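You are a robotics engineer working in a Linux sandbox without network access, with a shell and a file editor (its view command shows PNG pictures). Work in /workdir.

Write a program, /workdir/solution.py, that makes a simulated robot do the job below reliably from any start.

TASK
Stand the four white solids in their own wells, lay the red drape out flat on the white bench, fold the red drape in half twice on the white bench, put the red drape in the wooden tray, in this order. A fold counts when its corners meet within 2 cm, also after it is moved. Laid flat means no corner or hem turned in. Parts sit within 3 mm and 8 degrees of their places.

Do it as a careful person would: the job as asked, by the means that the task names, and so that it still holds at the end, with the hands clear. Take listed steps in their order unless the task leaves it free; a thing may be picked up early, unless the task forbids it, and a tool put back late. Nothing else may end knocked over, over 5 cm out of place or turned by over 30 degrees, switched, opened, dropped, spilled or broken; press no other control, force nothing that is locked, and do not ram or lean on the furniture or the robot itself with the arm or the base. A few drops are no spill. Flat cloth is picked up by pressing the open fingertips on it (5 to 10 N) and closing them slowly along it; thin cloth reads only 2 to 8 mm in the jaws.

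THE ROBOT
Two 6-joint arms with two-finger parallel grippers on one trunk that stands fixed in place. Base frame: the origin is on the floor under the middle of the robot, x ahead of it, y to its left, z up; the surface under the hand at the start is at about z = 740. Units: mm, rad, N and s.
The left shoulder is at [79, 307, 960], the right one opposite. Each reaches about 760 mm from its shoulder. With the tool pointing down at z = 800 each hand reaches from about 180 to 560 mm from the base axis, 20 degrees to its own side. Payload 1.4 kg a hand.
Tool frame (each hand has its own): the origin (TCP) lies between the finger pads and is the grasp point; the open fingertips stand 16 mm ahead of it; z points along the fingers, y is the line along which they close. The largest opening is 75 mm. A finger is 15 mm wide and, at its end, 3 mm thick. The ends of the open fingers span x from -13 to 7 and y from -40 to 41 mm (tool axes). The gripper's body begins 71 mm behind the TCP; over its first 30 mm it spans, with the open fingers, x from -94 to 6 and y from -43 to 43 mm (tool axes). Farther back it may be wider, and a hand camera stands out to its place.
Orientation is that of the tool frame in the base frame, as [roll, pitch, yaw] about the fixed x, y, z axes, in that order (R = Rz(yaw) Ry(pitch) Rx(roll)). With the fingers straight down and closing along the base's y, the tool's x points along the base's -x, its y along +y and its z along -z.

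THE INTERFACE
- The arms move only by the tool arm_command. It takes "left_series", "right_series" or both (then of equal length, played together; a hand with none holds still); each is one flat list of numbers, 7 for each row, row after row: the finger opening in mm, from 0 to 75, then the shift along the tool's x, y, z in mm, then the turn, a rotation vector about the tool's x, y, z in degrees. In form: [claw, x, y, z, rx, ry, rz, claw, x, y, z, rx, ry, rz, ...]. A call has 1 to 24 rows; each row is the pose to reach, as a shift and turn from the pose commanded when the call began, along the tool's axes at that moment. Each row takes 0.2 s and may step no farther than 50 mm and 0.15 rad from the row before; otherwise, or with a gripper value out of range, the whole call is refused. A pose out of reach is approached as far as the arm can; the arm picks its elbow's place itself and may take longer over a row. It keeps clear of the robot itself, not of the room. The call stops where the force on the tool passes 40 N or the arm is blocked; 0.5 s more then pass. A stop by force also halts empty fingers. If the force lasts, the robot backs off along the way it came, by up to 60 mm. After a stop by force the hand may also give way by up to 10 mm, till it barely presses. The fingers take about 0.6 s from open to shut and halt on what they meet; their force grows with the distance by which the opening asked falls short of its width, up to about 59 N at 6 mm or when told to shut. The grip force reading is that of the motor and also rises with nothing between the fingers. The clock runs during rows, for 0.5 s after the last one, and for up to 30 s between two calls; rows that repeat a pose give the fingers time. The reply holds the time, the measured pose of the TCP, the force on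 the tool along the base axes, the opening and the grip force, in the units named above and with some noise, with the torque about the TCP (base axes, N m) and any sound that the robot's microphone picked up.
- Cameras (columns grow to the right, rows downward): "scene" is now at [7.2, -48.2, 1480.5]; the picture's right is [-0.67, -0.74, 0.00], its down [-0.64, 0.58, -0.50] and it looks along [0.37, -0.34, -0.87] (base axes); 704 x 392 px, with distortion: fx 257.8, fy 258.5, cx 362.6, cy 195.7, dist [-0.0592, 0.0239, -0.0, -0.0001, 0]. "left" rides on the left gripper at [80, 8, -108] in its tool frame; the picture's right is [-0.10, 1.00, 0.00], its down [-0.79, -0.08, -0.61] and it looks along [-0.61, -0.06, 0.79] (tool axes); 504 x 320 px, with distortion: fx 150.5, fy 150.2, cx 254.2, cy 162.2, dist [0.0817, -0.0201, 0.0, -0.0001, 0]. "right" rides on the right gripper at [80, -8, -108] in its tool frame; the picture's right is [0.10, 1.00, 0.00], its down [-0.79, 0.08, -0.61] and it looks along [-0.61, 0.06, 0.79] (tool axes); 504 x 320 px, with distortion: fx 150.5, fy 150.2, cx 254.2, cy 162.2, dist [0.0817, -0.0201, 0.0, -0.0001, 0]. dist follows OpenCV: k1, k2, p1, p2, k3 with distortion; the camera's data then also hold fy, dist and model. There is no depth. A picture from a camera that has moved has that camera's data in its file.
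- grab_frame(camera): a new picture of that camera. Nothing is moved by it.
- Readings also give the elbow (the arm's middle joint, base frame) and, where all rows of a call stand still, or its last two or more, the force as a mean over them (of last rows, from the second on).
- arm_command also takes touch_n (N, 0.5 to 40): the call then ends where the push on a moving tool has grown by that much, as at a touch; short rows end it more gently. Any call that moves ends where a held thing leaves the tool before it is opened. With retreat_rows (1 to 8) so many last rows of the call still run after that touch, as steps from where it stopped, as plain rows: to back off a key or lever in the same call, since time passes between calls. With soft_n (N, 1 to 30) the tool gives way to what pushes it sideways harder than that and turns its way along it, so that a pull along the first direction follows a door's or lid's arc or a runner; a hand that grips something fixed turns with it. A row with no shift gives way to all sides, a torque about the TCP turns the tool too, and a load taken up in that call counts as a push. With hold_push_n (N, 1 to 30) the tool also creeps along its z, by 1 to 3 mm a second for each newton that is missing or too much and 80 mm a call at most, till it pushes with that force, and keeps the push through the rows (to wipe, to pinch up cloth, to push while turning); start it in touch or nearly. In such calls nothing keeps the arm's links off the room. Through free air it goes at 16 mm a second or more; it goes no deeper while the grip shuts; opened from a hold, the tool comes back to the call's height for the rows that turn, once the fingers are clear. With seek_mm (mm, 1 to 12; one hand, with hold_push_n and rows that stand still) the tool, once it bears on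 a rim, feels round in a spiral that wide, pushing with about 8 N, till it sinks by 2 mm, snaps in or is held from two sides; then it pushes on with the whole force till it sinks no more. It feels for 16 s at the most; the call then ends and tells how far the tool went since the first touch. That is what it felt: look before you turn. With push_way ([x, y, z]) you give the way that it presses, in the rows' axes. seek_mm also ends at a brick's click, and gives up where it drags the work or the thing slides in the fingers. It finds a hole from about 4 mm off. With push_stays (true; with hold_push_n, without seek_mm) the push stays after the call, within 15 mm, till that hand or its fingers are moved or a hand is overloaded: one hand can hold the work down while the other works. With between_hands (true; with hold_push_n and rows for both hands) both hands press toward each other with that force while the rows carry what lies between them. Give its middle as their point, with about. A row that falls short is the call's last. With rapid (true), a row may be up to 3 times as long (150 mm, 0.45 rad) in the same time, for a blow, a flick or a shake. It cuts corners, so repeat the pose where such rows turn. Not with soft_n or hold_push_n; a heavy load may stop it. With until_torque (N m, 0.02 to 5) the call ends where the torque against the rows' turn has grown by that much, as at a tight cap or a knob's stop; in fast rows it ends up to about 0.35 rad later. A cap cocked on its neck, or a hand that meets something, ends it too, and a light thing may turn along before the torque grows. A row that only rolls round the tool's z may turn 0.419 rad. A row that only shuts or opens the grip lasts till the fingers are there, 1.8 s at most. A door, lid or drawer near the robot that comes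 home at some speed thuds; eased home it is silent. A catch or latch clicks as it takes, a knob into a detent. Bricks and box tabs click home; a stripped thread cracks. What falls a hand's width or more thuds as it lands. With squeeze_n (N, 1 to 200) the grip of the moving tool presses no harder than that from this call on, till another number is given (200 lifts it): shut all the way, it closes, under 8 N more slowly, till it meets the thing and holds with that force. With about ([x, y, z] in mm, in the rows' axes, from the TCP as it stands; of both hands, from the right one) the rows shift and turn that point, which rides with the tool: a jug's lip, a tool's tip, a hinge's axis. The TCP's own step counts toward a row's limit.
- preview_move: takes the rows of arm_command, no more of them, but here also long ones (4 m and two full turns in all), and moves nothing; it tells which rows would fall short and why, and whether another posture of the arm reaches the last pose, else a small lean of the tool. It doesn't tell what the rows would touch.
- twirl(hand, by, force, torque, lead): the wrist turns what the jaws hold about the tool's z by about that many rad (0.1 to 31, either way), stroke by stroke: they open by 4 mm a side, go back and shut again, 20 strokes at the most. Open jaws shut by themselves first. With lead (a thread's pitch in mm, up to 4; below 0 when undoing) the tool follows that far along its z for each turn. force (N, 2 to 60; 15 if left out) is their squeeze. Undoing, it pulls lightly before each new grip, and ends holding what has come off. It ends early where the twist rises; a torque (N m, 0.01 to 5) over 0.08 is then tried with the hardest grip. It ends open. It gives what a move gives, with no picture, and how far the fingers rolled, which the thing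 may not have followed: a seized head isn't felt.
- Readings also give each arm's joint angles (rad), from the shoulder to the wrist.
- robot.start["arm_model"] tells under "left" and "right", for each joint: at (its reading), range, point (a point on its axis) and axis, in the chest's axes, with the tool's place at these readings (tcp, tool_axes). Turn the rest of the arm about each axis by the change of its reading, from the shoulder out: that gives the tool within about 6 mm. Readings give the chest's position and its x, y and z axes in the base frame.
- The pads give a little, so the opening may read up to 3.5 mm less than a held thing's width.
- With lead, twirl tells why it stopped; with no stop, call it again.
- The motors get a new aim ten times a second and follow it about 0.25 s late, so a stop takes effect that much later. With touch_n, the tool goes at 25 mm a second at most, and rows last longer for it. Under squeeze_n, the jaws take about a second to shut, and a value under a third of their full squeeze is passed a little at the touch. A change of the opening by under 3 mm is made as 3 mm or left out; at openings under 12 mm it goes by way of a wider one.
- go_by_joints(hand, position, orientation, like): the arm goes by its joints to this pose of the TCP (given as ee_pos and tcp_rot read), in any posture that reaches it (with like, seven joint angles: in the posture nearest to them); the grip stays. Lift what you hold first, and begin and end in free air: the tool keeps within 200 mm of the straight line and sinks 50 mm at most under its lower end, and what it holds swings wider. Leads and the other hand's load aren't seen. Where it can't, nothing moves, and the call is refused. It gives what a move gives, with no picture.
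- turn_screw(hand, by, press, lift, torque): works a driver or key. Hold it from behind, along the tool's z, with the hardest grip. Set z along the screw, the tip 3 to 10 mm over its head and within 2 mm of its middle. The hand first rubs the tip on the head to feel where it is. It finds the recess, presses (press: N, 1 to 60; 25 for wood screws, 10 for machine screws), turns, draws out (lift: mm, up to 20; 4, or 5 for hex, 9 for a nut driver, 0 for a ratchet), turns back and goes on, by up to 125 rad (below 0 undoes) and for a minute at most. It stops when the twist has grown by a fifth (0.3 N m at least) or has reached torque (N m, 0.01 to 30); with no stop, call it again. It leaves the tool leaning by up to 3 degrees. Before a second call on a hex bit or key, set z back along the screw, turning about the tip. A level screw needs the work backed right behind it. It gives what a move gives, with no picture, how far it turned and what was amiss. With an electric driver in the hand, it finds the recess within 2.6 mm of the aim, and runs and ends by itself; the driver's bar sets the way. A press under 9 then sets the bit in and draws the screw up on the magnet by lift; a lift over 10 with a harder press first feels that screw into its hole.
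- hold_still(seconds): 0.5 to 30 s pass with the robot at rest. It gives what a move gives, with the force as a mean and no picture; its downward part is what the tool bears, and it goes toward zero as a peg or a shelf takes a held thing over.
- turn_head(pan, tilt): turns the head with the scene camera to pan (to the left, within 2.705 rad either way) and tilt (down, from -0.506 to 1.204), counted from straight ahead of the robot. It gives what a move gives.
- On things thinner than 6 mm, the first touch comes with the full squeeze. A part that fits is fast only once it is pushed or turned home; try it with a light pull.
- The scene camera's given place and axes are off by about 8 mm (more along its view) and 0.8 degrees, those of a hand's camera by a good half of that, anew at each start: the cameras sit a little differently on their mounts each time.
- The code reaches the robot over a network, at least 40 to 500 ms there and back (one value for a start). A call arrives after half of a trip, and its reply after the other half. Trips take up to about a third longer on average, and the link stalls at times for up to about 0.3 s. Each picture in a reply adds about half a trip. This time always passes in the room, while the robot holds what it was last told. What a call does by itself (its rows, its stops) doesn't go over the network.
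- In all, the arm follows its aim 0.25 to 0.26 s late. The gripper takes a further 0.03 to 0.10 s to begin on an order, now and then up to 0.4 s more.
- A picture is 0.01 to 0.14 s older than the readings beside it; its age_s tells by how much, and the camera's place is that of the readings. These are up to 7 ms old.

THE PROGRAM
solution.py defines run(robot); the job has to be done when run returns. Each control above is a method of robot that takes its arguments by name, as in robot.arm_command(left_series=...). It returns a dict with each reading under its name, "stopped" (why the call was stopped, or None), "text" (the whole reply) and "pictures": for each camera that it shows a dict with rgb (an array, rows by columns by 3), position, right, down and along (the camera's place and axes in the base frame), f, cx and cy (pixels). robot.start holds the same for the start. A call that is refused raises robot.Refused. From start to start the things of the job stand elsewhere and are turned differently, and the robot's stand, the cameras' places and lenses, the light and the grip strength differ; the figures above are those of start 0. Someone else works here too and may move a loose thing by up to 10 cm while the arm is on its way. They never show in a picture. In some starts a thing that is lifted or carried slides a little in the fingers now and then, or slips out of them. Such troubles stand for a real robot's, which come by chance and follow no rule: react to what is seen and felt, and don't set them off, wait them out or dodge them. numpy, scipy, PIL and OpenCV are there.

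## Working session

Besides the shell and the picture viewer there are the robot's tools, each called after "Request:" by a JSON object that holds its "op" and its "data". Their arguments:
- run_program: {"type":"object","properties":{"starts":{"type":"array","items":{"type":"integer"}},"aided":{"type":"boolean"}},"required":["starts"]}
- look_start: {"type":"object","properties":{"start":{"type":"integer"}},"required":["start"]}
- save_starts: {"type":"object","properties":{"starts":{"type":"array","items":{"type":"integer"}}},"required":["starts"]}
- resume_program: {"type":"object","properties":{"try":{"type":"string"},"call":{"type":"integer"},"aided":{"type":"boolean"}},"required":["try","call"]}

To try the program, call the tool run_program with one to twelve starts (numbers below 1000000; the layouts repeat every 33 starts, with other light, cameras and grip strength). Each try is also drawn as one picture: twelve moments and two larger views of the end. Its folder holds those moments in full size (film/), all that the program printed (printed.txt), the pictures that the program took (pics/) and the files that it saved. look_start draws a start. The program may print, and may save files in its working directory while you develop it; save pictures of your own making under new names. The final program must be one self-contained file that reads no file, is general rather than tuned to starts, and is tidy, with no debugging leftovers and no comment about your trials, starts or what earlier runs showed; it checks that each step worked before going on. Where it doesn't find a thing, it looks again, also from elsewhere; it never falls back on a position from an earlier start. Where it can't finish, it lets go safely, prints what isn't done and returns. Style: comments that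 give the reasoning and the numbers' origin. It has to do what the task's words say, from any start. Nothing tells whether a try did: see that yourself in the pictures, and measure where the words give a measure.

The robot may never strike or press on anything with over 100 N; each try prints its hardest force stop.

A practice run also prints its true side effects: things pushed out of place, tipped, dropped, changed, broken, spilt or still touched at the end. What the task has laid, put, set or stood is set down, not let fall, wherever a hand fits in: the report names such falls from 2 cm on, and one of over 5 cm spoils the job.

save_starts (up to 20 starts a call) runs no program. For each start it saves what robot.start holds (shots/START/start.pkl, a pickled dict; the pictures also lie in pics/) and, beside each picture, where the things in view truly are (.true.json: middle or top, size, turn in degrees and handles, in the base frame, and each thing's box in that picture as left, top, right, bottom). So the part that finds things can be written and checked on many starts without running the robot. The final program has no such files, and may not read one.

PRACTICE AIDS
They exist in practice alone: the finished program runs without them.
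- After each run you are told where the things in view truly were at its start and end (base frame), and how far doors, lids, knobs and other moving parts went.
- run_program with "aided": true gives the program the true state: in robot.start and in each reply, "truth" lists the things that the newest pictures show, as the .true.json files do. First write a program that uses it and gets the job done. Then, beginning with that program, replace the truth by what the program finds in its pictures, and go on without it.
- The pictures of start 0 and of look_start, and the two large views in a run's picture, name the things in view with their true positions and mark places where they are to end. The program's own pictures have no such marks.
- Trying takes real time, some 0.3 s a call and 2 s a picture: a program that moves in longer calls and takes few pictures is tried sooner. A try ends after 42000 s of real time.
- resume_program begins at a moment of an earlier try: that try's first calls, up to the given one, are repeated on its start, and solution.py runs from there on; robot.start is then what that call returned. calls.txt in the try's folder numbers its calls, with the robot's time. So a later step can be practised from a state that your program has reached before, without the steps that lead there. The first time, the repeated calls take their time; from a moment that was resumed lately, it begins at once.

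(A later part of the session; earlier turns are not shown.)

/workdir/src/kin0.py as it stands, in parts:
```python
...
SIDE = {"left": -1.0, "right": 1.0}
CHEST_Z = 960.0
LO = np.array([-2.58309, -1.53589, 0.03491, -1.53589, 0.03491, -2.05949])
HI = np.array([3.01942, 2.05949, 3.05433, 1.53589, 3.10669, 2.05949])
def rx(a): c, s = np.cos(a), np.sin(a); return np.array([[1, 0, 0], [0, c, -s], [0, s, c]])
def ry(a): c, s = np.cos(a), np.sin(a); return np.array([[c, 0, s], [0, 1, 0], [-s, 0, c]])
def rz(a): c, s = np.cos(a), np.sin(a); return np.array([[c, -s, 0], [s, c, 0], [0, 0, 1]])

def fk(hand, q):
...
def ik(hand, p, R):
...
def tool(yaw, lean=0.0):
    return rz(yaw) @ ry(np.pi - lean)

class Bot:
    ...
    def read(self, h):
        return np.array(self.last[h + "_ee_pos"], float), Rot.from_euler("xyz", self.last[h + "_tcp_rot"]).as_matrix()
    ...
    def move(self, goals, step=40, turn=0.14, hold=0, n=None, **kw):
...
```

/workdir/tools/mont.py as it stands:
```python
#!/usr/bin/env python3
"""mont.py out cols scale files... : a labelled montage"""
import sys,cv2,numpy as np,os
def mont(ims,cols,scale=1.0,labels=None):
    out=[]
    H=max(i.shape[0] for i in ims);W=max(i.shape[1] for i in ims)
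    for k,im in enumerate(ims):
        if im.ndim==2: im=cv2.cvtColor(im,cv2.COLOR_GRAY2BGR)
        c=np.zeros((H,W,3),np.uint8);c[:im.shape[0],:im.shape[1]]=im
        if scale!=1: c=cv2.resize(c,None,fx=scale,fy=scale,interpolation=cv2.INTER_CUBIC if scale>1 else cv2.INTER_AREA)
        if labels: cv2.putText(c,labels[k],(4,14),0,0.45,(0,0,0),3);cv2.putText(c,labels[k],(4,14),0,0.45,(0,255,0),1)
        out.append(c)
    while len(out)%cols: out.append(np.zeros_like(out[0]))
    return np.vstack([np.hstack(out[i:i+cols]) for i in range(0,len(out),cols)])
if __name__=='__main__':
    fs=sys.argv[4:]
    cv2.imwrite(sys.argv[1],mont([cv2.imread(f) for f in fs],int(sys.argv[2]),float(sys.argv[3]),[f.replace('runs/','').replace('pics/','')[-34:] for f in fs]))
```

View /workdir/v/a.jpg

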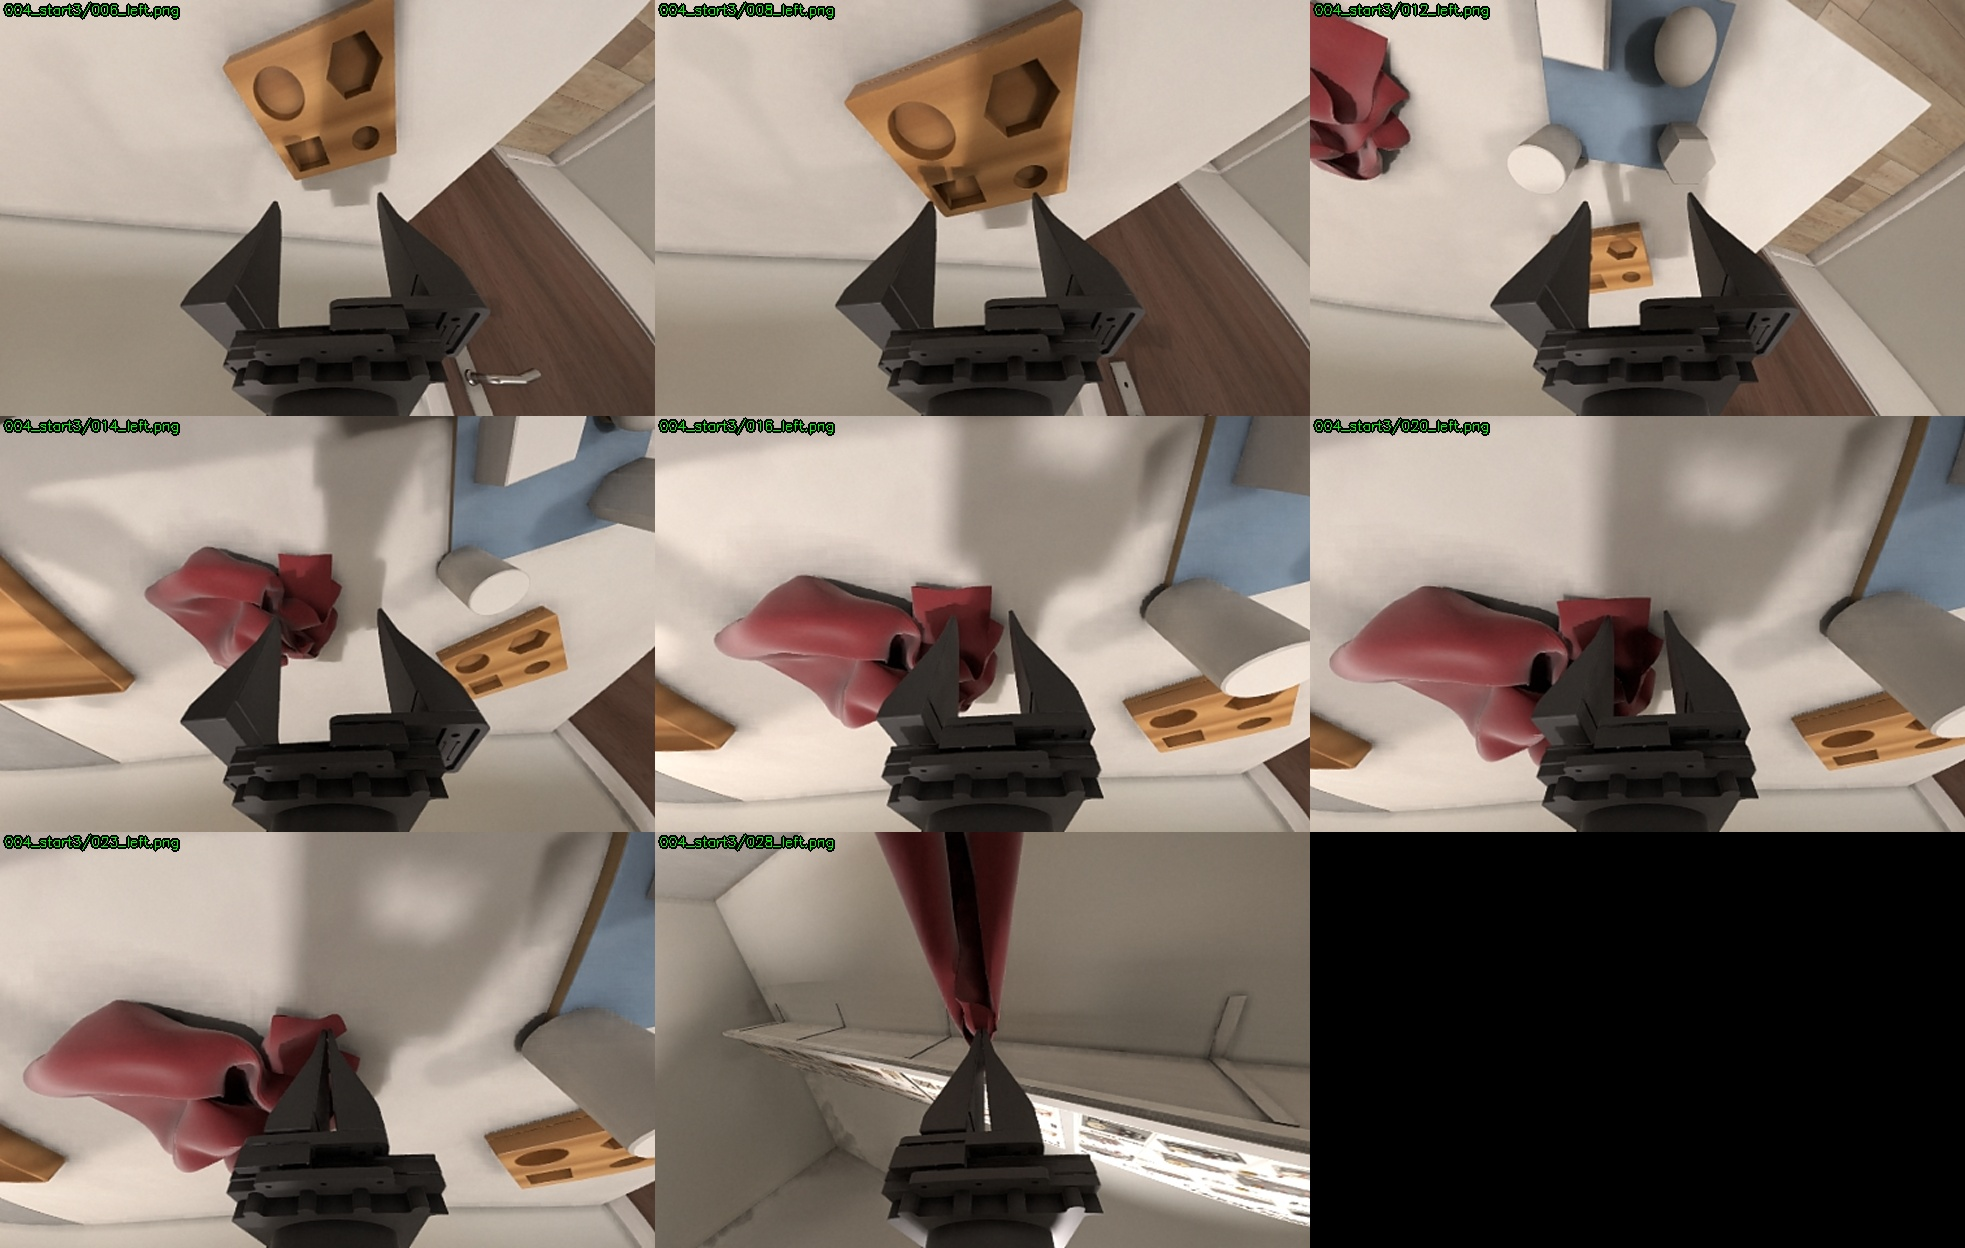

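```bash
cd /workdir && cat > src/e2.py <<'E'

import pickle
def run(robot):
    b = Bot(robot)
    rng = np.random.default_rng(1)
    log = []
    park = {"left": ([150, 560, 1000], tool(1.0)), "right": ([200, -520, 1000], tool(-1.0))}
    r = b.move(park)
    r = robot.grab_frame(camera="scene")
    th = {t["name"]: t for t in r["truth"]}
    scene = r["pictures"]["scene"]
    hc = np.array(th["wooden holder"]["centre"])
    h = "left" if hc[1] > 100 else "right"
    sh = np.array([60, -300 * SIDE[h]])
    az = np.arctan2(*(hc[:2] - sh)[::-1])
    b.move({h: ([*(sh + 350 * np.array([np.cos(az), np.sin(az)])), 950], tool(az, 0.2))})
    while len(log) < 50:
        lean = rng.uniform(0, 0.7); yaw = az + rng.uniform(-1.6, 1.6)
        R = tool(yaw, lean)
        z = rng.uniform(850, 980)
        p = hc + [*rng.uniform(-60, 60, 2), 0]
        p[2] = z
        v = R @ np.array([-0.3, 0, 0.95])
        cam = p + R @ [80, 0, -108]
        p[:2] += hc[:2] + rng.uniform(-50, 50, 2) - (cam + v * (764 - cam[2]) / v[2])[:2] + 40 * np.array([np.cos(yaw), np.sin(yaw)])
        q = ik(h, p, R)
        if q is None or (q < LO + .1).any() or (q > HI - .1).any() or q[2] < 0.6: continue
        r = b.move({h: (p, R)}, hold=1)
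        pic = robot.grab_frame(camera=h)["pictures"][h]
        log.append(dict(h=h, qc=q, q=np.delete(r[h + "_joint angles"], 2), pic=pic, f=r[h + "_contact_force"], read=b.read(h)))
    pickle.dump((th, scene, log), open("cal.pkl", "wb"))
E
cat src/kin0.py src/e2.py > solution.py
```

```text
(no output)
```

Request:
{"op": "run_program", "data": {"starts": [3,34,40,45], "aided": true}}

```text
start 3: the program ran to its end; ended at 156 s after 103 calls; force stops 0; side effects: none; picture: runs/005_start3/film.png
truly, at the start (base frame, mm): wooden holder middle [518.0, 488.0, 752.0], turned 123.0 degrees; white cube middle [228.0, 381.0, 770.0], turned -77.0 degrees; white cylinder middle [336.0, 376.0, 783.0], turned 109.0 degrees; white six-sided prism middle [278.0, 503.0, 779.0], turned -68.0 degrees; white ball middle [209.0, 463.0, 774.0], turned -77.0 degrees; red drape middle [380.0, 122.0, 759.0], its own corners [[412.0, 154.0, 741.0], [303.0, 226.0, 741.0], [370.0, 54.0, 741.0], [491.0, 42.0, 741.0]], 25% lying open; white bench top [496.0, 140.0, 740.0], turned 90.0 degrees; drape tray top [343.0, -281.0, 745.0], turned -92.0 degrees; parts board middle [257.0, 431.0, 747.0], turned -77.0 degrees; wooden tray middle [343.0, -281.0, 754.0], turned -92.0 degrees
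truly, at the end (base frame, mm): wooden holder middle [518.0, 488.0, 752.0], turned 123.0 degrees; white cube middle [228.0, 381.0, 770.0], turned -77.0 degrees; white cylinder middle [336.0, 376.0, 783.0], turned 109.0 degrees; white six-sided prism middle [278.0, 503.0, 779.0], turned -68.0 degrees; white ball middle [209.0, 463.0, 774.0], turned -77.0 degrees; red drape middle [380.0, 122.0, 759.0], its own corners [[412.0, 154.0, 741.0], [303.0, 226.0, 741.0], [370.0, 54.0, 741.0], [491.0, 42.0, 741.0]], 25% lying open; white bench top [496.0, 140.0, 740.0], turned 90.0 degrees; drape tray top [343.0, -281.0, 745.0], turned -92.0 degrees; parts board middle [257.0, 431.0, 747.0], turned -77.0 degrees; wooden tray middle [343.0, -281.0, 754.0], turned -92.0 degrees

start 34: the program ran to its end; ended at 139 s after 103 calls; force stops 0; side effects: none; picture: runs/005_start34/film.png
truly, at the start (base frame, mm): wooden holder middle [511.0, 524.0, 752.0], turned 50.0 degrees; white cube middle [234.0, 455.0, 770.0], turned -93.0 degrees; white cylinder middle [388.0, 456.0, 764.0], turned -86.0 degrees; white six-sided prism middle [321.0, 588.0, 776.0], turned -102.0 degrees; white ball middle [238.0, 538.0, 774.0], turned -93.0 degrees; red drape middle [443.0, 166.0, 758.0], its own corners [[483.0, 195.0, 740.0], [377.0, 268.0, 745.0], [440.0, 133.0, 741.0], [558.0, 116.0, 741.0]], 23% lying open; drape tray top [326.0, -211.0, 745.0], turned -95.0 degrees; parts board middle [276.0, 494.0, 747.0], turned -93.0 degrees; wooden tray middle [326.0, -211.0, 754.0], turned -95.0 degrees
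truly, at the end (base frame, mm): wooden holder middle [511.0, 524.0, 752.0], turned 50.0 degrees; white cube middle [234.0, 455.0, 770.0], turned -93.0 degrees; white cylinder middle [388.0, 456.0, 764.0], turned -86.0 degrees; white six-sided prism middle [321.0, 588.0, 776.0], turned -102.0 degrees; red drape middle [443.0, 166.0, 758.0], its own corners [[483.0, 195.0, 740.0], [377.0, 268.0, 745.0], [440.0, 133.0, 741.0], [558.0, 116.0, 741.0]], 23% lying open; drape tray top [326.0, -211.0, 745.0], turned -95.0 degrees; parts board middle [276.0, 494.0, 747.0], turned -93.0 degrees; wooden tray middle [326.0, -211.0, 754.0], turned -95.0 degrees

start 40: the program ran to its end; ended at 110 s after 103 calls; force stops 0; side effects: none; picture: runs/005_start40/film.png
truly, at the start (base frame, mm): wooden holder middle [627.0, -114.0, 752.0], turned 38.0 degrees; white cube middle [450.0, 145.0, 770.0], turned -162.0 degrees; white cylinder middle [475.0, 69.0, 783.0], turned -162.0 degrees; white six-sided prism middle [555.0, 95.0, 779.0], turned -162.0 degrees; white ball middle [530.0, 171.0, 774.0], turned -162.0 degrees; red drape middle [311.0, -259.0, 759.0], its own corners [[362.0, -270.0, 741.0], [337.0, -134.0, 741.0], [288.0, -278.0, 741.0], [317.0, -384.0, 741.0]], 24% lying open; white bench top [414.0, -287.0, 740.0], turned 45.0 degrees; wooden tray middle [82.0, -457.0, 754.0], turned -147.0 degrees; parts board middle [502.0, 120.0, 747.0], turned -162.0 degrees
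truly, at the end (base frame, mm): wooden holder middle [627.0, -114.0, 752.0], turned 38.0 degrees; white cube middle [450.0, 145.0, 770.0], turned -162.0 degrees; white cylinder middle [475.0, 69.0, 783.0], turned -162.0 degrees; white six-sided prism middle [555.0, 95.0, 779.0], turned -162.0 degrees; white ball middle [530.0, 171.0, 774.0], turned -162.0 degrees; red drape middle [311.0, -259.0, 759.0], its own corners [[362.0, -270.0, 741.0], [337.0, -134.0, 741.0], [288.0, -278.0, 741.0], [317.0, -384.0, 741.0]], 24% lying open; white bench top [414.0, -287.0, 740.0], turned 45.0 degrees; parts board middle [502.0, 120.0, 747.0], turned -162.0 degrees

start 45: the program ran to its end; ended at 98 s after 103 calls; force stops 0; side effects: none; picture: runs/005_start45/film.png
truly, at the start (base frame, mm): wooden holder middle [694.0, -7.0, 752.0], turned -88.0 degrees; white cube middle [471.0, 70.0, 770.0], turned 42.0 degrees; white cylinder middle [548.0, 86.0, 783.0], turned 43.0 degrees; white six-sided prism middle [617.0, 148.0, 776.0], turned 62.0 degrees; white ball middle [525.0, 169.0, 774.0], turned -136.0 degrees; red drape middle [408.0, -255.0, 760.0], its own corners [[449.0, -245.0, 741.0], [424.0, -126.0, 741.0], [361.0, -336.0, 741.0], [458.0, -386.0, 741.0]], 25% lying open; white bench top [485.0, -287.0, 740.0], turned 45.0 degrees; wooden tray middle [138.0, -466.0, 754.0], turned -143.0 degrees; parts board middle [523.0, 111.0, 747.0], turned -136.0 degrees
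truly, at the end (base frame, mm): wooden holder middle [694.0, -7.0, 752.0], turned -88.0 degrees; white cube middle [471.0, 70.0, 770.0], turned 42.0 degrees; white cylinder middle [548.0, 86.0, 783.0], turned 43.0 degrees; white six-sided prism middle [617.0, 148.0, 776.0], turned 62.0 degrees; white ball middle [525.0, 169.0, 774.0], turned -136.0 degrees; red drape middle [408.0, -255.0, 760.0], its own corners [[449.0, -245.0, 741.0], [424.0, -126.0, 741.0], [361.0, -336.0, 741.0], [458.0, -386.0, 741.0]], 25% lying open; parts board middle [523.0, 111.0, 747.0], turned -136.0 degrees
```

```bash
cd /workdir; ls runs runs/*45; df -h . | tail -1
```

```text
runs:
002_start1
004_start3
005_start3
005_start34
005_start40
005_start45

runs/005_start45:
cal.pkl
calls.txt
film
film.png
pics
printed.txt
solution.py
/dev/vda        252G  1.6G   80G   2% /
```

```bash
cd /workdir && cat > /tmp/a1.py <<'E'
exec(open('/workdir/src/kin0.py').read())
import pickle
np.set_printoptions(precision=2,suppress=True,linewidth=150)
for s in (3,34,40,45):
    th,scene,log=pickle.load(open(f'runs/005_start{s}/cal.pkl','rb'))
    qc=np.array([l['qc'] for l in log]);q=np.array([l['q'] for l in log])
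    h=log[0]['h']
    # direction at end of the move
    d=[]
    for i in range(1,len(log)):
        p0,R0=fk(h,qc[i-1]);p1,R1=fk(h,qc[i]);t=0.8
        qq=ik(h,p0+t*(p1-p0),R0@Rot.from_rotvec(t*Rot.from_matrix(R0.T@R1).as_rotvec()).as_matrix())
        d.append(qc[i]-(qq if qq is not None else qc[i-1]))
    d=np.array(d);e=np.degrees(q-qc)[1:]
    print(s)
    for j in range(6):
        a=e[d[:,j]>0.01,j];b=e[d[:,j]<-0.01,j]
        print(j,'up %.2f+-%.2f down %.2f+-%.2f'%(np.median(a),a.std(),np.median(b),b.std()))
th,scene,log=pickle.load(open(f'runs/005_start3/cal.pkl','rb'))
import sys; sys.path.insert(0,'tools')
from mont import mont
ims=[]
for s in (3,34,40,45):
    th,scene,log=pickle.load(open(f'runs/005_start{s}/cal.pkl','rb'))
    ims+=[l['pic']['rgb'][:,:,::-1] for l in log[:4]]
cv2.imwrite('v/a.jpg',mont(ims,4))
E
python3 /tmp/a1.py
```

```text
3
0 up -0.25+-0.17 down 0.26+-0.18
1 up -1.39+-0.70 down 1.46+-0.47
2 up -0.46+-0.49 down 1.46+-0.76
3 up -1.40+-0.60 down 0.97+-0.62
4 up -0.85+-0.24 down 0.94+-0.26
5 up -1.28+-0.27 down 1.32+-0.25
34
0 up -0.26+-0.14 down 0.27+-0.12
1 up -1.33+-0.53 down 1.10+-0.33
2 up -0.76+-0.29 down 1.24+-0.35
3 up -1.27+-0.36 down 1.10+-0.72
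4 up -0.77+-0.23 down 0.94+-0.30
5 up -1.12+-0.28 down 1.22+-0.35
40
0 up -0.02+-0.17 down 0.08+-0.15
1 up -1.36+-0.66 down 1.22+-0.42
2 up -0.86+-0.53 down 1.26+-0.76
3 up -1.09+-0.48 down 0.90+-0.41
4 up -1.07+-0.20 down 0.96+-0.21
5 up -1.12+-0.25 down 1.14+-0.26
45
0 up -0.06+-0.12 down 0.07+-0.21
1 up -1.27+-0.66 down 1.53+-0.40
2 up -1.06+-0.58 down 1.27+-0.92
3 up -1.42+-0.85 down 1.32+-0.41
4 up -0.93+-0.17 down 0.95+-0.22
5 up -0.92+-0.18 down 1.01+-0.21
```

View /workdir/v/a.jpg

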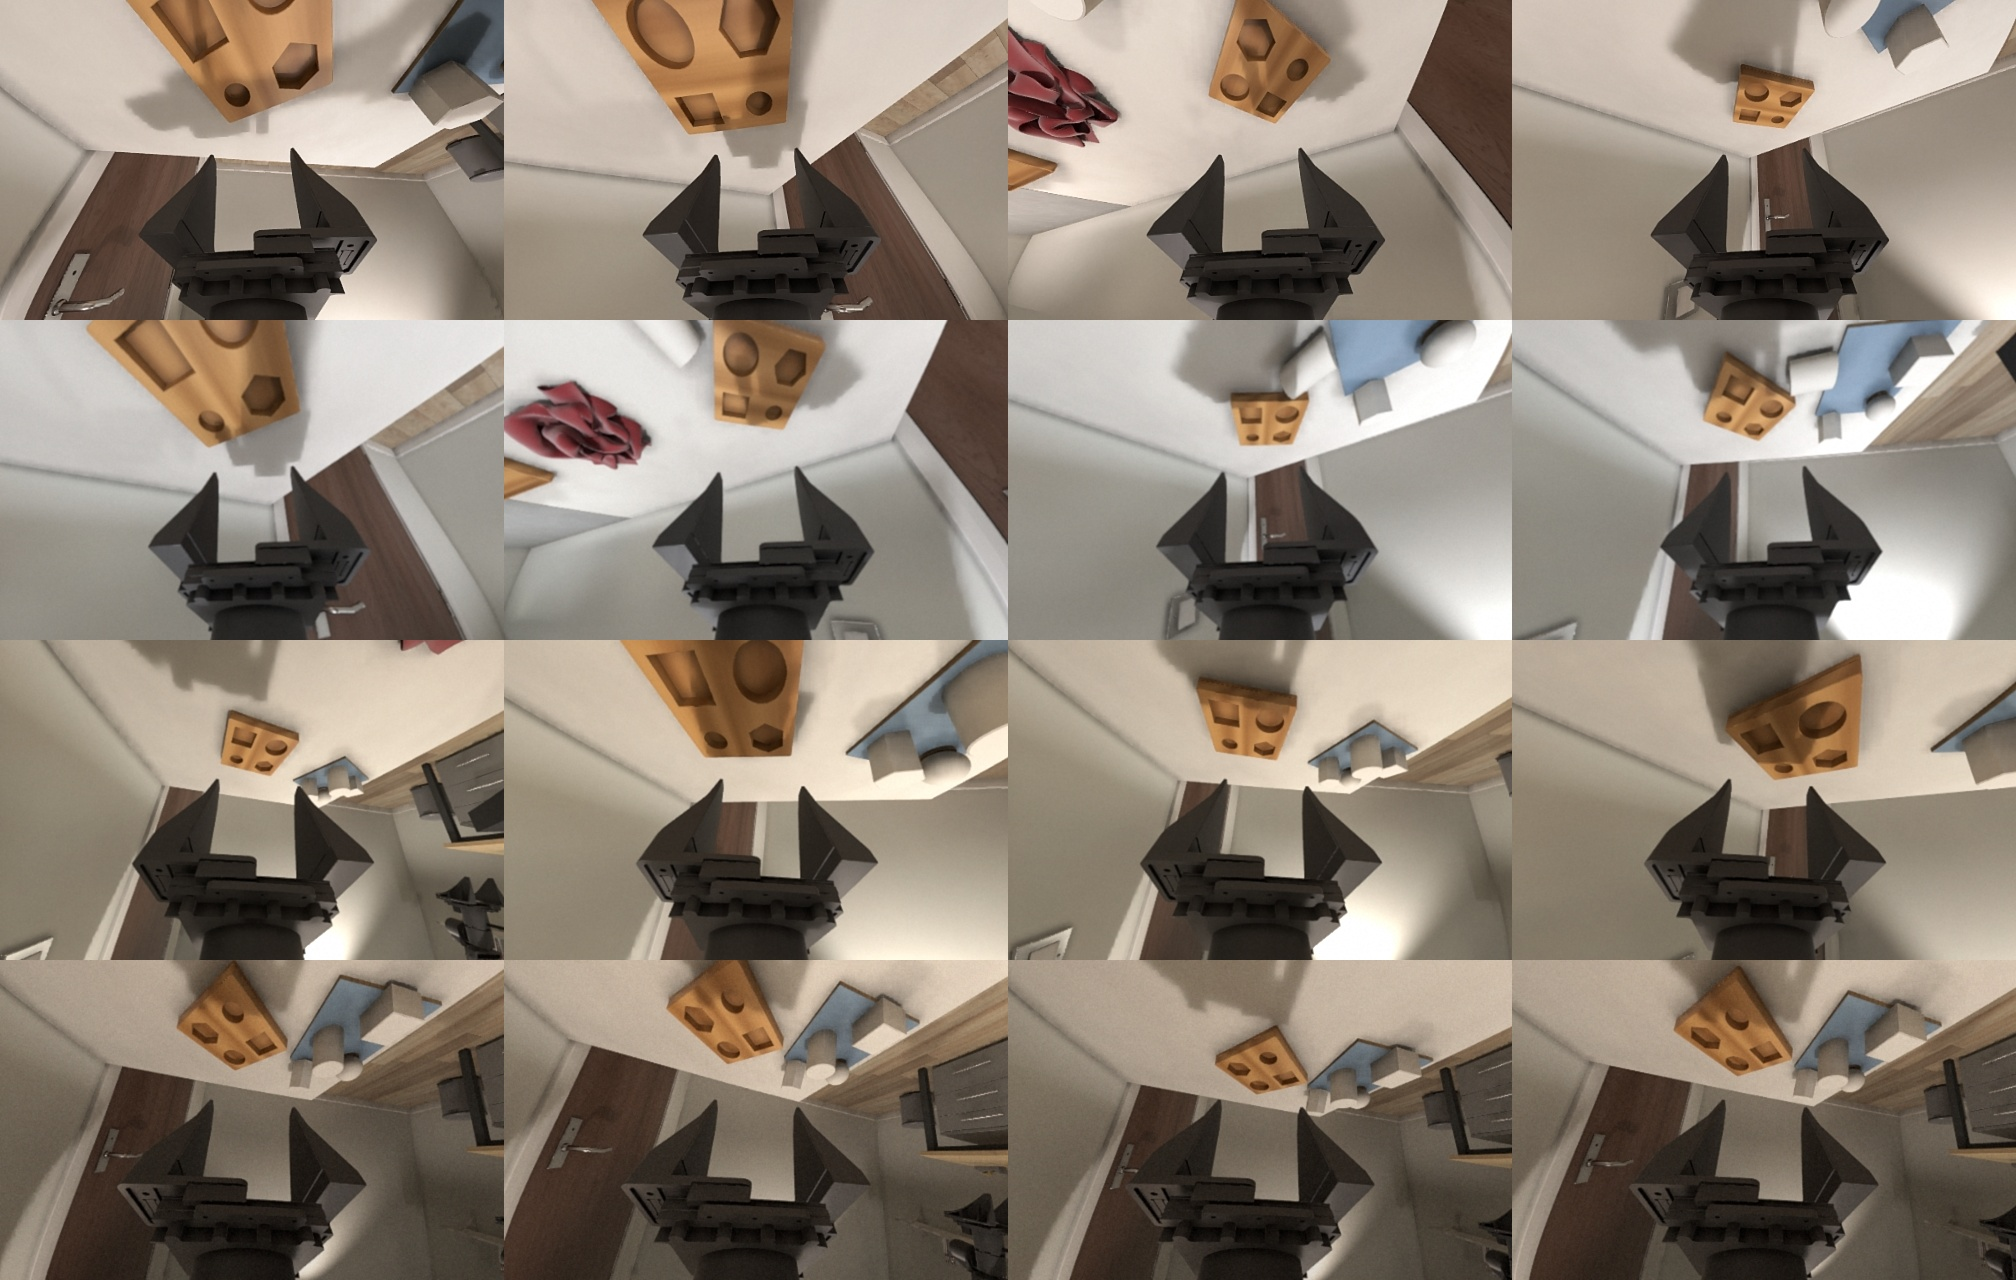

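```bash
cd /workdir && cat > src/vis0.py <<'E'

from scipy import ndimage
from scipy.optimize import least_squares

class View:
    def __init__(self, pic):
        self.rgb = np.asarray(pic["rgb"])
        self.p = np.array(pic["position"], float)
        self.R = Rot.from_matrix(np.array([pic["right"], pic["down"], pic["along"]], float).T).as_matrix()
        self.K = np.array([[pic["f"], 0, pic["cx"]], [0, pic["fy"], pic["cy"]], [0, 0, 1.0]])
        self.dist = np.array(pic["dist"], float)
        self.log = np.log(cv2.GaussianBlur(self.rgb.astype(np.float32), (0, 0), 0.7) + 10)
    def project(self, P, p=None, R=None):
        c = (P - (self.p if p is None else p)) @ (self.R if R is None else R)
        x = c[..., :2] / np.maximum(c[..., 2:], 1)
        r2 = np.minimum((x * x).sum(-1, keepdims=True), 4.0)
        x = x * (1 + self.dist[0] * r2 + self.dist[1] * r2 * r2)
        return x * [self.K[0, 0], self.K[1, 1]] + self.K[:2, 2]
    def rays(self, uv):
        xd = (np.asarray(uv, float) - self.K[:2, 2]) / [self.K[0, 0], self.K[1, 1]]
        x = xd
        for _ in range(12):
            r2 = np.minimum((x * x).sum(-1, keepdims=True), 4.0)
            x = xd / (1 + self.dist[0] * r2 + self.dist[1] * r2 * r2)
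        d = np.concatenate([x, np.ones_like(x[..., :1])], -1) @ self.R.T
        return d / np.linalg.norm(d, axis=-1, keepdims=True)
    def on_plane(self, uv, z):
        d = self.rays(uv)
        return self.p + d * (z - self.p[2]) / d[..., 2:]
def sample(img, uv):
    u = uv.reshape(-1, uv.shape[-2], 2).astype(np.float32)
    o = cv2.remap(img, u[..., 0], u[..., 1], cv2.INTER_LINEAR, borderMode=cv2.BORDER_REPLICATE)
    return o.reshape(uv.shape[:-1] + img.shape[2:])
E
cat > /tmp/a2.py <<'E'
exec(open('/workdir/src/kin0.py').read());exec(open('/workdir/src/vis0.py').read())
import pickle,sys
sys.path.insert(0,'tools')
from mont import mont
np.set_printoptions(precision=2,suppress=True,linewidth=150)
def sil(v,th):
    H=th['wooden holder'];c=np.array(H['centre']);Rh=rz(np.radians(H['yaw']))
    m=((v.log[...,0]-v.log[...,2])>0.6)&((v.log[...,1]-v.log[...,2])>0.33)
    m=cv2.morphologyEx(m.astype(np.uint8),cv2.MORPH_OPEN,np.ones((5,5)))
    n,lab,st,ce=cv2.connectedComponentsWithStats(m)
    u=v.project(c);k=1+np.argmin(np.linalg.norm(ce[1:]-u,axis=1)+1e3*(st[1:,4]<500))
    if st[k,1]<2: return None
    pts=cv2.findContours((lab==k).astype(np.uint8),cv2.RETR_EXTERNAL,cv2.CHAIN_APPROX_NONE)[0][0][::3,0].astype(float)
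    C=c+np.array([[x,y,z] for x in(-75,75) for y in(-75,75) for z in(-12,12)])@Rh.T
    def res(x):
        uv=v.project(C,v.p+x[:3],Rot.from_rotvec(x[3:]/100).as_matrix()@v.R)
        h=uv[cv2.convexHull(uv.astype(np.float32),returnPoints=False)[:,0]]
        e=np.roll(h,-1,0)-h;nn=np.stack([e[:,1],-e[:,0]],1)/np.linalg.norm(e,axis=1)[:,None]
        return np.r_[((pts[:,None]-h)*nn).sum(-1).max(1),x*0.02]
    x=least_squares(res,np.zeros(6)).x
    x=least_squares(res,x,loss='cauchy').x
    return x
if __name__=='__main__':
  ims=[]
  for s in (3,34,40,45):
    th,scene,log=pickle.load(open(f'runs/005_start{s}/cal.pkl','rb'))
    H=th['wooden holder'];c=np.array(H['centre']);Rh=rz(np.radians(H['yaw']))
    g=np.stack(np.meshgrid(np.arange(-85,85,1/3),-np.arange(-85,85,1/3),[12]),-1)[:,:,0]@Rh.T+c
    acc=[];X=[]
    for l in log:
        v=View(l['pic']);x=sil(v,th)
        if x is None: continue
        X.append(x)
        if np.linalg.norm(v.p-c)<330: acc.append(sample(v.rgb,v.project(g,v.p+x[:3],Rot.from_rotvec(x[3:]/100).as_matrix()@v.R)))
    X=np.array(X)*[1,1,1,.573,.573,.573];print(s,len(X),np.median(X,0),X.std(0))
    ims.append(np.median(acc,0).astype(np.uint8)[...,::-1])
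  cv2.imwrite('v/a.jpg',mont(ims,4))
E
python3 /tmp/a2.py
```

```text
3 27 [-23.97 -12.23   3.17   2.46  -1.97  -0.24] [ 6.31 13.12  7.19  1.35  1.18  0.48]
34 29 [-35.76 -16.32   5.02   3.01  -2.9   -3.26] [24.1  34.63 17.14  4.71  3.83  1.46]
40 35 [-13.54  -9.26  12.29  -1.56  -0.68   0.76] [4.65 9.97 6.67 1.06 1.24 0.46]
45 44 [-19.37   1.44  14.32  -1.66  -3.15   1.77] [6.21 6.67 8.94 0.6  0.59 0.34]
```

View /workdir/v/a.jpg

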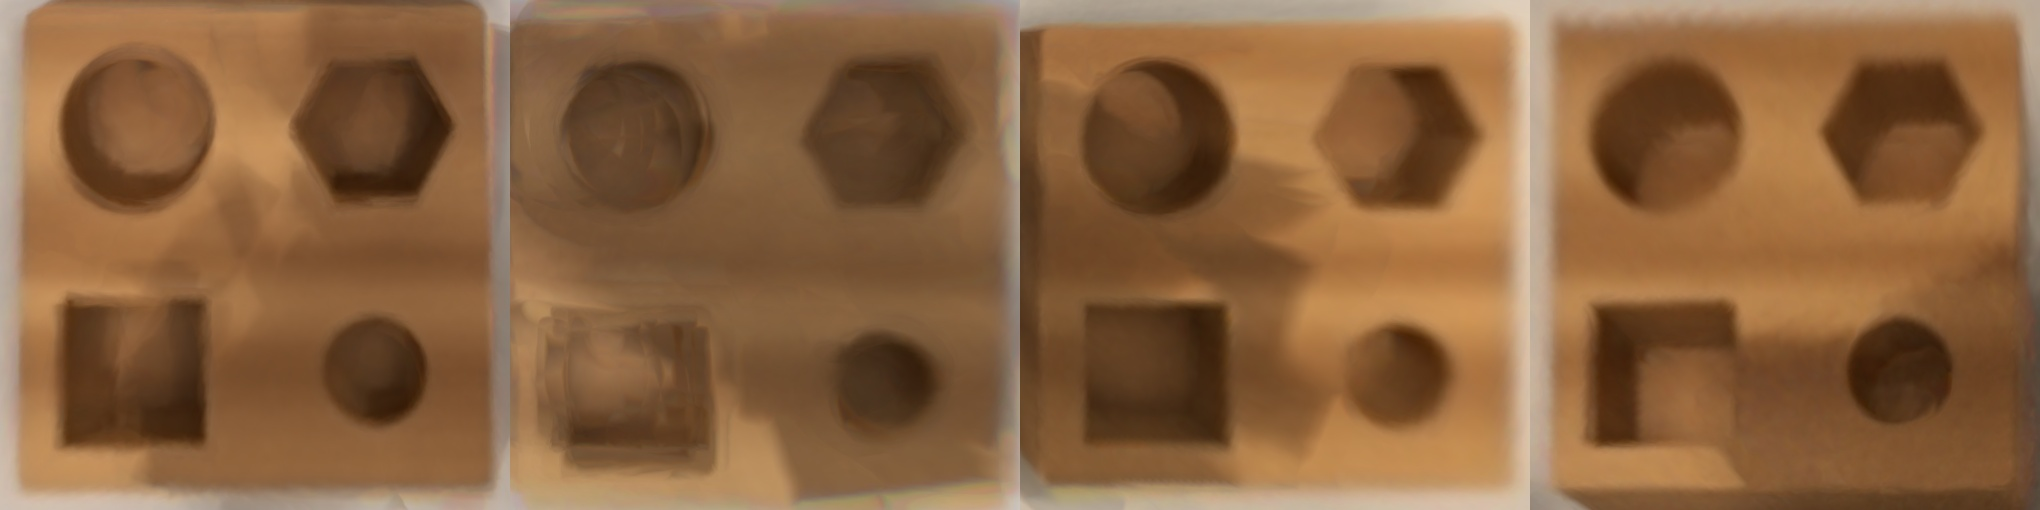

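```bash
cd /workdir && cat > /tmp/a3.py <<'E'
import sys; sys.path.insert(0,'/tmp')
from a2 import *
def poly(n,flat,k,phase):
    P=[];T=[]
    for i in range(n):
        a=phase+2*np.pi*i/n;nn=np.array([np.cos(a),np.sin(a),0]);t=np.array([-nn[1],nn[0],0])
        for s in (np.arange(k)+.5)/k-.5:
            P.append(nn*flat/2+t*s*0.9*flat*np.tan(np.pi/n));T.append(t)
    return np.array(P),np.array(T)
def model(g):
    o,dc,dh,ds,db=g
    parts=[(poly(36,dc,1,0),[-o,o,12]),(poly(6,dh,6,np.pi/2),[o,o,12]),(poly(4,ds,9,0),[-o,-o,12]),(poly(24,db,1,0),[o,-o,12]),(poly(4,150,24,0),[0,0,12])]
    return np.vstack([p[0]+c for p,c in parts]),np.vstack([p[1] for p,c in parts])
def match(v,P,T,p,R,reach):
    uv=v.project(P,p,R);t=v.project(P+T,p,R)-uv;n=np.stack([t[:,1],-t[:,0]],1);n/=np.linalg.norm(n,axis=1)[:,None]
    s=np.arange(-reach-1,reach+1.01,0.5)
    pr=sample(v.f,uv[:,None]+s[:,None]*n[:,None])
    g=np.maximum(-(pr[:,2:]-pr[:,:-2]).mean(-1),0);s=s[1:-1]
    k=1+np.argmax(((g[:,1:-1]>=g[:,2:])&(g[:,1:-1]>=g[:,:-2]))*g[:,1:-1]*np.exp(-(s[1:-1]/reach)**2),1);i=np.arange(len(k))
    a,b,c=g[i,k-1],g[i,k],g[i,k+1]
    d=s[k]+0.25*np.clip((c-a)/np.maximum(2*b-a-c,1e-3),-1,1)
    ok=(b>2.5)&(b>=a)&(b>=c)&(uv[:,1]>4)&(uv[:,1]<145)
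    return uv+d[:,None]*n,n,ok
g0=np.array([37.5,50,46,46,33.]);OUT={}
for s in (3,34,40,45):
    th,scene,log=pickle.load(open(f'runs/005_start{s}/cal.pkl','rb'))
    H=th['wooden holder'];c=np.array(H['centre']);Rh=rz(np.radians(H['yaw']))
    G=[];out=[]
    for i,l in enumerate(log):
        v=View(l['pic']);v.f=cv2.GaussianBlur(v.rgb.astype(np.float32),(0,0),0.6);x=sil(v,th)
        if x is None: continue
        P,T=model(g0);P=P@Rh.T+c;T=T@Rh.T
        vis=np.ones(len(P),bool);N=np.cross(T,[0,0,1]);vis[-96:]=((v.p-P)*N).sum(1)[-96:]<-15
        pose=lambda x:(v.p+x[:3],Rot.from_rotvec(x[3:6]/100).as_matrix()@v.R)
        for reach in (6,5,4,3,2,2):
            m,n,ok=match(v,P,T,*pose(x),reach);ok&=vis
            r=least_squares(lambda x:((v.project(P,*pose(x))-m)*n).sum(1)[ok],x,loss='cauchy',f_scale=reach/6);x=r.x
        inl=(abs(r.fun)<0.5).sum()/vis.sum()
        if inl<0.6: continue
        out.append((i,x,m[ok],n[ok],((P-c)@Rh)[ok]))
        if np.linalg.norm(v.p-c)<280:
            r=least_squares(lambda x:((v.project(model(x[6:])[0]@Rh.T+c,*pose(x))-m)*n).sum(1)[ok],np.r_[x,g0],loss='cauchy',f_scale=.3);G.append(r.x[6:])
    X=np.array([o[1] for o in out])*[1,1,1,.573,.573,.573];print(s,len(X),np.median(X,0),X.std(0),len(G),np.median(G,0) if G else '')
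    OUT[s]=out
pickle.dump(OUT,open('/tmp/fits.pkl','wb'))
E
python3 /tmp/a3.py
```

```text
3 27 [-6.05 -1.23 -3.56  1.76 -0.14 -0.18] [2.5  3.68 1.62 0.21 0.53 0.4 ] 11 [38.01 49.79 46.08 45.87 34.05]
34 28 [-16.19   5.41  -0.31   1.47  -2.24  -3.46] [4.62 8.33 1.56 0.5  0.76 0.28] 10 [38.12 49.52 45.4  45.68 33.24]
40 35 [ 0.45 -2.01  2.02 -2.16 -0.09  0.79] [2.21 1.62 1.95 0.5  0.27 0.31] 4 [38.13 49.63 45.64 45.5  32.87]
45 44 [-1.86  2.63 -0.4  -1.03 -2.86  1.99] [1.01 1.17 0.99 0.21 0.64 0.24] 3 [38.13 48.81 45.37 45.92 33.92]
```

```bash
cd /workdir && sed -i 's/g0=np.array(\[37.5,50,46,46,33.\])/g0=np.array([38,50,46,46,34.])/' /tmp/a3.py && python3 /tmp/a3.py >/dev/null && cat > /tmp/a4.py <<'E'
import sys; sys.path.insert(0,'/tmp')
from a2 import *
OUT=pickle.load(open('/tmp/fits.pkl','rb'))
def frames(hand,q):
    s = SIDE[hand];J=[];M=[]
    p=np.array([60, -300 * s, CHEST_Z]);R = rz(s * q[0]);J.append((p,s*R[:,2])); p = p + R @ [20, 0, 0]
    J.append((p,R[:,1]));R = R @ ry(q[1]);M.append((1.3,p+R@[0,0,132])); p = p + R @ [0, 0, 264]
    J.append((p,R[:,1]));R = R @ ry(q[2]);M.append((0.9,p+R@[-54,0,122])); p = p + R @ [-60, 0, 245]
    J.append((p,R[:,1]));R = R @ ry(q[3]);M.append((0.46,p+R@[-54,0,58])); p = p + R @ [0, 0, 74]
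    J.append((p,s*R[:,0]));R = R @ rx(s * (q[4] - np.pi / 2));M.append((0.37,p+R@[0,0,4]));J.append((p,s*R[:,2]));R=R@ rz(s * q[5]);M.append((0.7,p+R@[10,0,85]))
    tau=np.array([sum(np.cross(c-J[j][0],[0,0,-9.81*m])@J[j][1] for m,c in M[max(j-1,0):])/1000 for j in range(6)])
    return tau
for s in (3,34,40,45):
    th,scene,log=pickle.load(open(f'runs/005_start{s}/cal.pkl','rb'))
    H=th['wooden holder'];c=np.array(H['centre']);h=log[0]['h']
    D=[]
    for i,x,m,n,P in OUT[s]:
        l=log[i];v=View(l['pic']);p,R=l['read']
        q=ik(h,p,R)
        D.append((v,q,R.T@(v.p-p),R.T@v.R,m,n,P,frames(h,q),np.tanh((l['qc']-q)/0.005),x))
    if s in(3,40):print('mount',np.mean([d[2] for d in D],0),np.std([d[2] for d in D],0),np.degrees(np.std([Rot.from_matrix(d[3]).as_rotvec() for d in D],0)))
    for name,use in (('off',[1,0,0,0,0]),('off+tool',[1,0,0,0,1]),('off+flex',[1,1,0,0,0]),('+flex+play',[1,1,1,0,0]),('+flex+dir',[1,1,0,1,0]),('all',[1,1,1,1,1])):
        def res(x,ret=False):
            o=[];E=[]
            for v,q,mp,mR,m,n,P,tau,dr,xx in D:
                dq=x[:6]+use[1]*x[15:21]*tau+use[2]*x[21:27]*np.tanh(tau/0.1)+use[3]*x[27:33]*dr+use[4]*x[33:39]*(q-D[0][1])
                p,R=fk(h,q+np.radians(dq))
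                cp=p+R@(mp+x[6:9]);cR=R@Rot.from_rotvec(np.radians(x[9:12])).as_matrix()@mR
                W=P@rz(np.radians(H['yaw']+x[14])).T+c+[x[12],x[13],0]
                o.append(((v.project(W,cp,cR)-m)*n).sum(1))
            if ret: return o
            return np.concatenate(o+[x[:6]/3,x[6:9]/3,x[9:12]/.4,x[12:15]/.3,x[15:]/2])
        r=least_squares(res,np.zeros(39),max_nfev=8);r=least_squares(res,r.x,loss='soft_l1',f_scale=0.5,max_nfev=8);x=r.x
        print(s,name,'res %.3f'%np.mean([np.mean(abs(o)) for o in res(x,1)]),'off',x[:6],'mount',x[6:12],*[x[15+6*k:21+6*k] for k in range(4) if use[k+1]])
    print('free',np.mean([np.mean(abs(((v.project(P@rz(np.radians(H['yaw'])).T+c,v.p+x[:3],Rot.from_rotvec(x[3:6]/100).as_matrix()@v.R)-m)*n).sum(1))) for v,q,mp,mR,m,n,P,tau,dr,x in D]))
E
python3 /tmp/a4.py
```

```text
mount [  80.32    7.11 -107.5 ] [1.08 0.64 0.73] [0.43 0.54 0.3 ]
3 off res 0.348 off [ 0.87 -0.06 -0.16 -0.6   2.08 -0.3 ] mount [ 7.43  3.49  0.51  0.15 -0.16 -0.28]
3 off+tool res 0.309 off [ 0.59 -0.71  0.15 -0.35  1.78 -1.39] mount [ 7.    0.44  1.88  0.11 -0.06 -1.37] [-0.31  0.14 -0.45 -0.82 -0.49  0.06]
3 off+flex res 0.309 off [ 0.68 -2.36  1.82 -1.1   2.01 -1.36] mount [ 7.37  0.99  3.14  0.15 -0.11 -1.23] [ 0.    0.12 -0.15  0.68  1.19 -0.29]
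3 +flex+play res 0.295 off [ 0.68 -1.37  0.98 -2.43  1.99 -0.36] mount [ 7.25  3.32  2.3   0.17 -0.1  -0.22] [ 0.    0.09 -0.11  0.44  1.65 -0.1 ] [ 0.   -0.5   0.39  1.48 -0.2  -9.79]
3 +flex+dir res 0.228 off [ 0.76 -1.02  0.62 -0.94  2.   -1.1 ] mount [ 6.71  1.36 -0.4   0.09 -0.13 -1.03] [ 0.    0.08 -0.06  0.38  0.73 -0.14] [-0.16 -0.06 -0.03 -0.04 -0.05  0.07]
3 all res 0.217 off [ 0.73 -0.5   0.6  -2.74  2.71 -1.43] mount [ 6.94  0.07 -0.07  0.02 -0.15 -1.41] [ 0.    0.   -0.06  0.29  2.96 -0.09] [ 0.   -0.21  0.25  1.75  0.31 -2.93] [-0.18 -0.06 -0.03 -0.05 -0.05  0.03] [ 0.01  0.4  -0.18 -0.16  1.56  0.01]
free 0.143593349772439
34 off res 0.459 off [ 0.21  0.44  0.09 -2.44 -0.12 -2.81] mount [ 9.65  1.1  -8.92  0.1  -1.19  0.1 ]
34 off+tool res 0.410 off [ 0.27  0.34 -1.29 -1.03 -0.28 -2.84] mount [ 9.03  1.5  -4.55  0.14 -0.8   0.13] [-0.33  0.47  0.16 -0.88 -0.42 -0.08]
34 off+flex res 0.401 off [ 0.43  0.88  3.65 -3.07 -0.08 -2.96] mount [  7.71   1.37 -11.38   0.19  -0.58  -0.01] [-0.   -0.01 -0.67  0.53 -1.72 -0.03]
34 +flex+play res 0.399 off [ 0.46  0.52  2.98 -3.7  -0.07 -2.98] mount [  7.61   1.3  -10.89   0.18  -0.59  -0.03] [-0.   -0.01 -0.68  0.63 -1.89 -0.02] [ 0.    0.24  0.74  0.6   0.08 -0.14]
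34 +flex+dir res 0.323 off [ 0.25 -0.02  2.72 -2.4  -0.12 -2.82] mount [ 9.52  2.08 -8.66  0.23 -0.74  0.22] [ 0.    0.02 -0.49  0.41 -0.74 -0.07] [-0.13 -0.05 -0.03 -0.11 -0.05 -0.04]
34 all res 0.308 off [ 0.11 -0.2   1.54 -2.04  0.72 -2.89] mount [10.54  1.39 -4.18  0.13 -0.94  0.12] [-0.   -0.02 -0.42  0.15  3.24 -0.05] [ 0.   -0.09  0.54  0.69  0.42 -0.65] [-0.14 -0.05 -0.02 -0.08 -0.04 -0.04] [-0.07  0.24 -0.36 -0.97  1.88  0.  ]
free 0.20204924116167192
mount [  79.73   -8.03 -108.3 ] [0.56 0.48 0.46] [0.3  0.33 0.23]
40 off res 0.467 off [ 0.38 -0.17  1.19 -0.36  0.88 -1.48] mount [-1.46 -4.46 -4.68  0.07 -0.31 -0.14]
40 off+tool res 0.444 off [ 0.36 -1.24  0.52  1.28  1.   -1.27] mount [ 1.06 -4.62  2.71  0.14 -0.13 -0.14] [ 0.66  1.37  0.96  0.19 -0.24 -0.15]
40 off+flex res 0.464 off [ 0.46 -0.4  -0.15 -0.12  0.89 -1.43] mount [-1.59 -4.49 -4.4   0.08 -0.36 -0.15] [ 0.    0.02  0.24 -0.22  0.36  0.33]
40 +flex+play res 0.452 off [ 0.44  0.45 -0.47  0.12  0.88 -1.42] mount [-0.51 -4.24 -8.21  0.1  -0.19 -0.12] [ 0.   -0.03  0.28 -0.96  0.04  0.22] [-0.    0.17 -0.17  0.06 -0.33 14.65]
40 +flex+dir res 0.340 off [ 0.5  -0.72 -0.23  0.33  0.89 -1.61] mount [-0.23 -3.57 -4.68  0.25 -0.42 -0.  ] [-0.    0.05  0.21 -0.21  0.1   0.26] [-0.16 -0.09 -0.04 -0.11 -0.13 -0.22]
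40 all res 0.323 off [ 0.44 -2.94 -0.34  1.41 -0.61 -1.44] mount [ 1.6  -3.48 -2.05  0.27 -0.26 -0.01] [ 0.    0.39  0.   -0.74  8.05  0.1 ] [-0.   -0.74 -0.15  0.51  0.02 17.14] [-0.15 -0.07 -0.01 -0.09 -0.12 -0.04] [ 0.13 -2.14  0.29 -0.38  3.68 -0.16]
free 0.16862575988842005
45 off res 0.340 off [-0.19  0.25 -0.17 -2.46 -0.06 -4.42] mount [-0.67  8.86 -0.24  0.54  0.06  1.44]
45 off+tool res 0.325 off [-0.19  0.21 -0.77 -1.61 -0.15 -7.62] mount [-0.38 15.93  0.32  0.56  0.15  4.58] [0.67 0.66 0.53 0.22 0.3  0.19]
45 off+flex res 0.335 off [-0.17  0.6  -3.19 -1.46 -0.04 -5.7 ] mount [ 0.16 11.39  1.31  0.51  0.17  2.72] [-0.   -0.01  0.36 -0.39 -0.17  0.34]
45 +flex+play res 0.336 off [-0.18  0.28 -2.14 -0.98 -0.03 -4.34] mount [0.47 8.56 1.12 0.52 0.22 1.38] [ 0.   -0.01  0.38 -0.44 -0.09  0.28] [ 0.    0.35 -1.18 -0.47 -0.06  7.06]
45 +flex+dir res 0.246 off [-0.    0.32 -1.1  -1.76 -0.03 -0.18] mount [-0.08 -1.28 -2.83  0.42 -0.03 -2.73] [-0.    0.02  0.08 -0.21 -0.11 -0.  ] [-0.16 -0.05 -0.02 -0.03 -0.09 -0.09]
45 all res 0.242 off [ 0.03  0.37 -0.47 -0.39  0.08 -0.26] mount [ 1.15 -1.83  1.89  0.4  -0.66 -2.86] [-0.   -0.06  0.03 -0.2   0.29 -0.01] [-0.    0.16 -0.2  -0.17  0.15 -0.14] [-0.17 -0.05 -0.02 -0.03 -0.09 -0.11] [ 0.23  0.56 -0.15 -0.55 -0.36  0.63]
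free 0.15988116526465798
```

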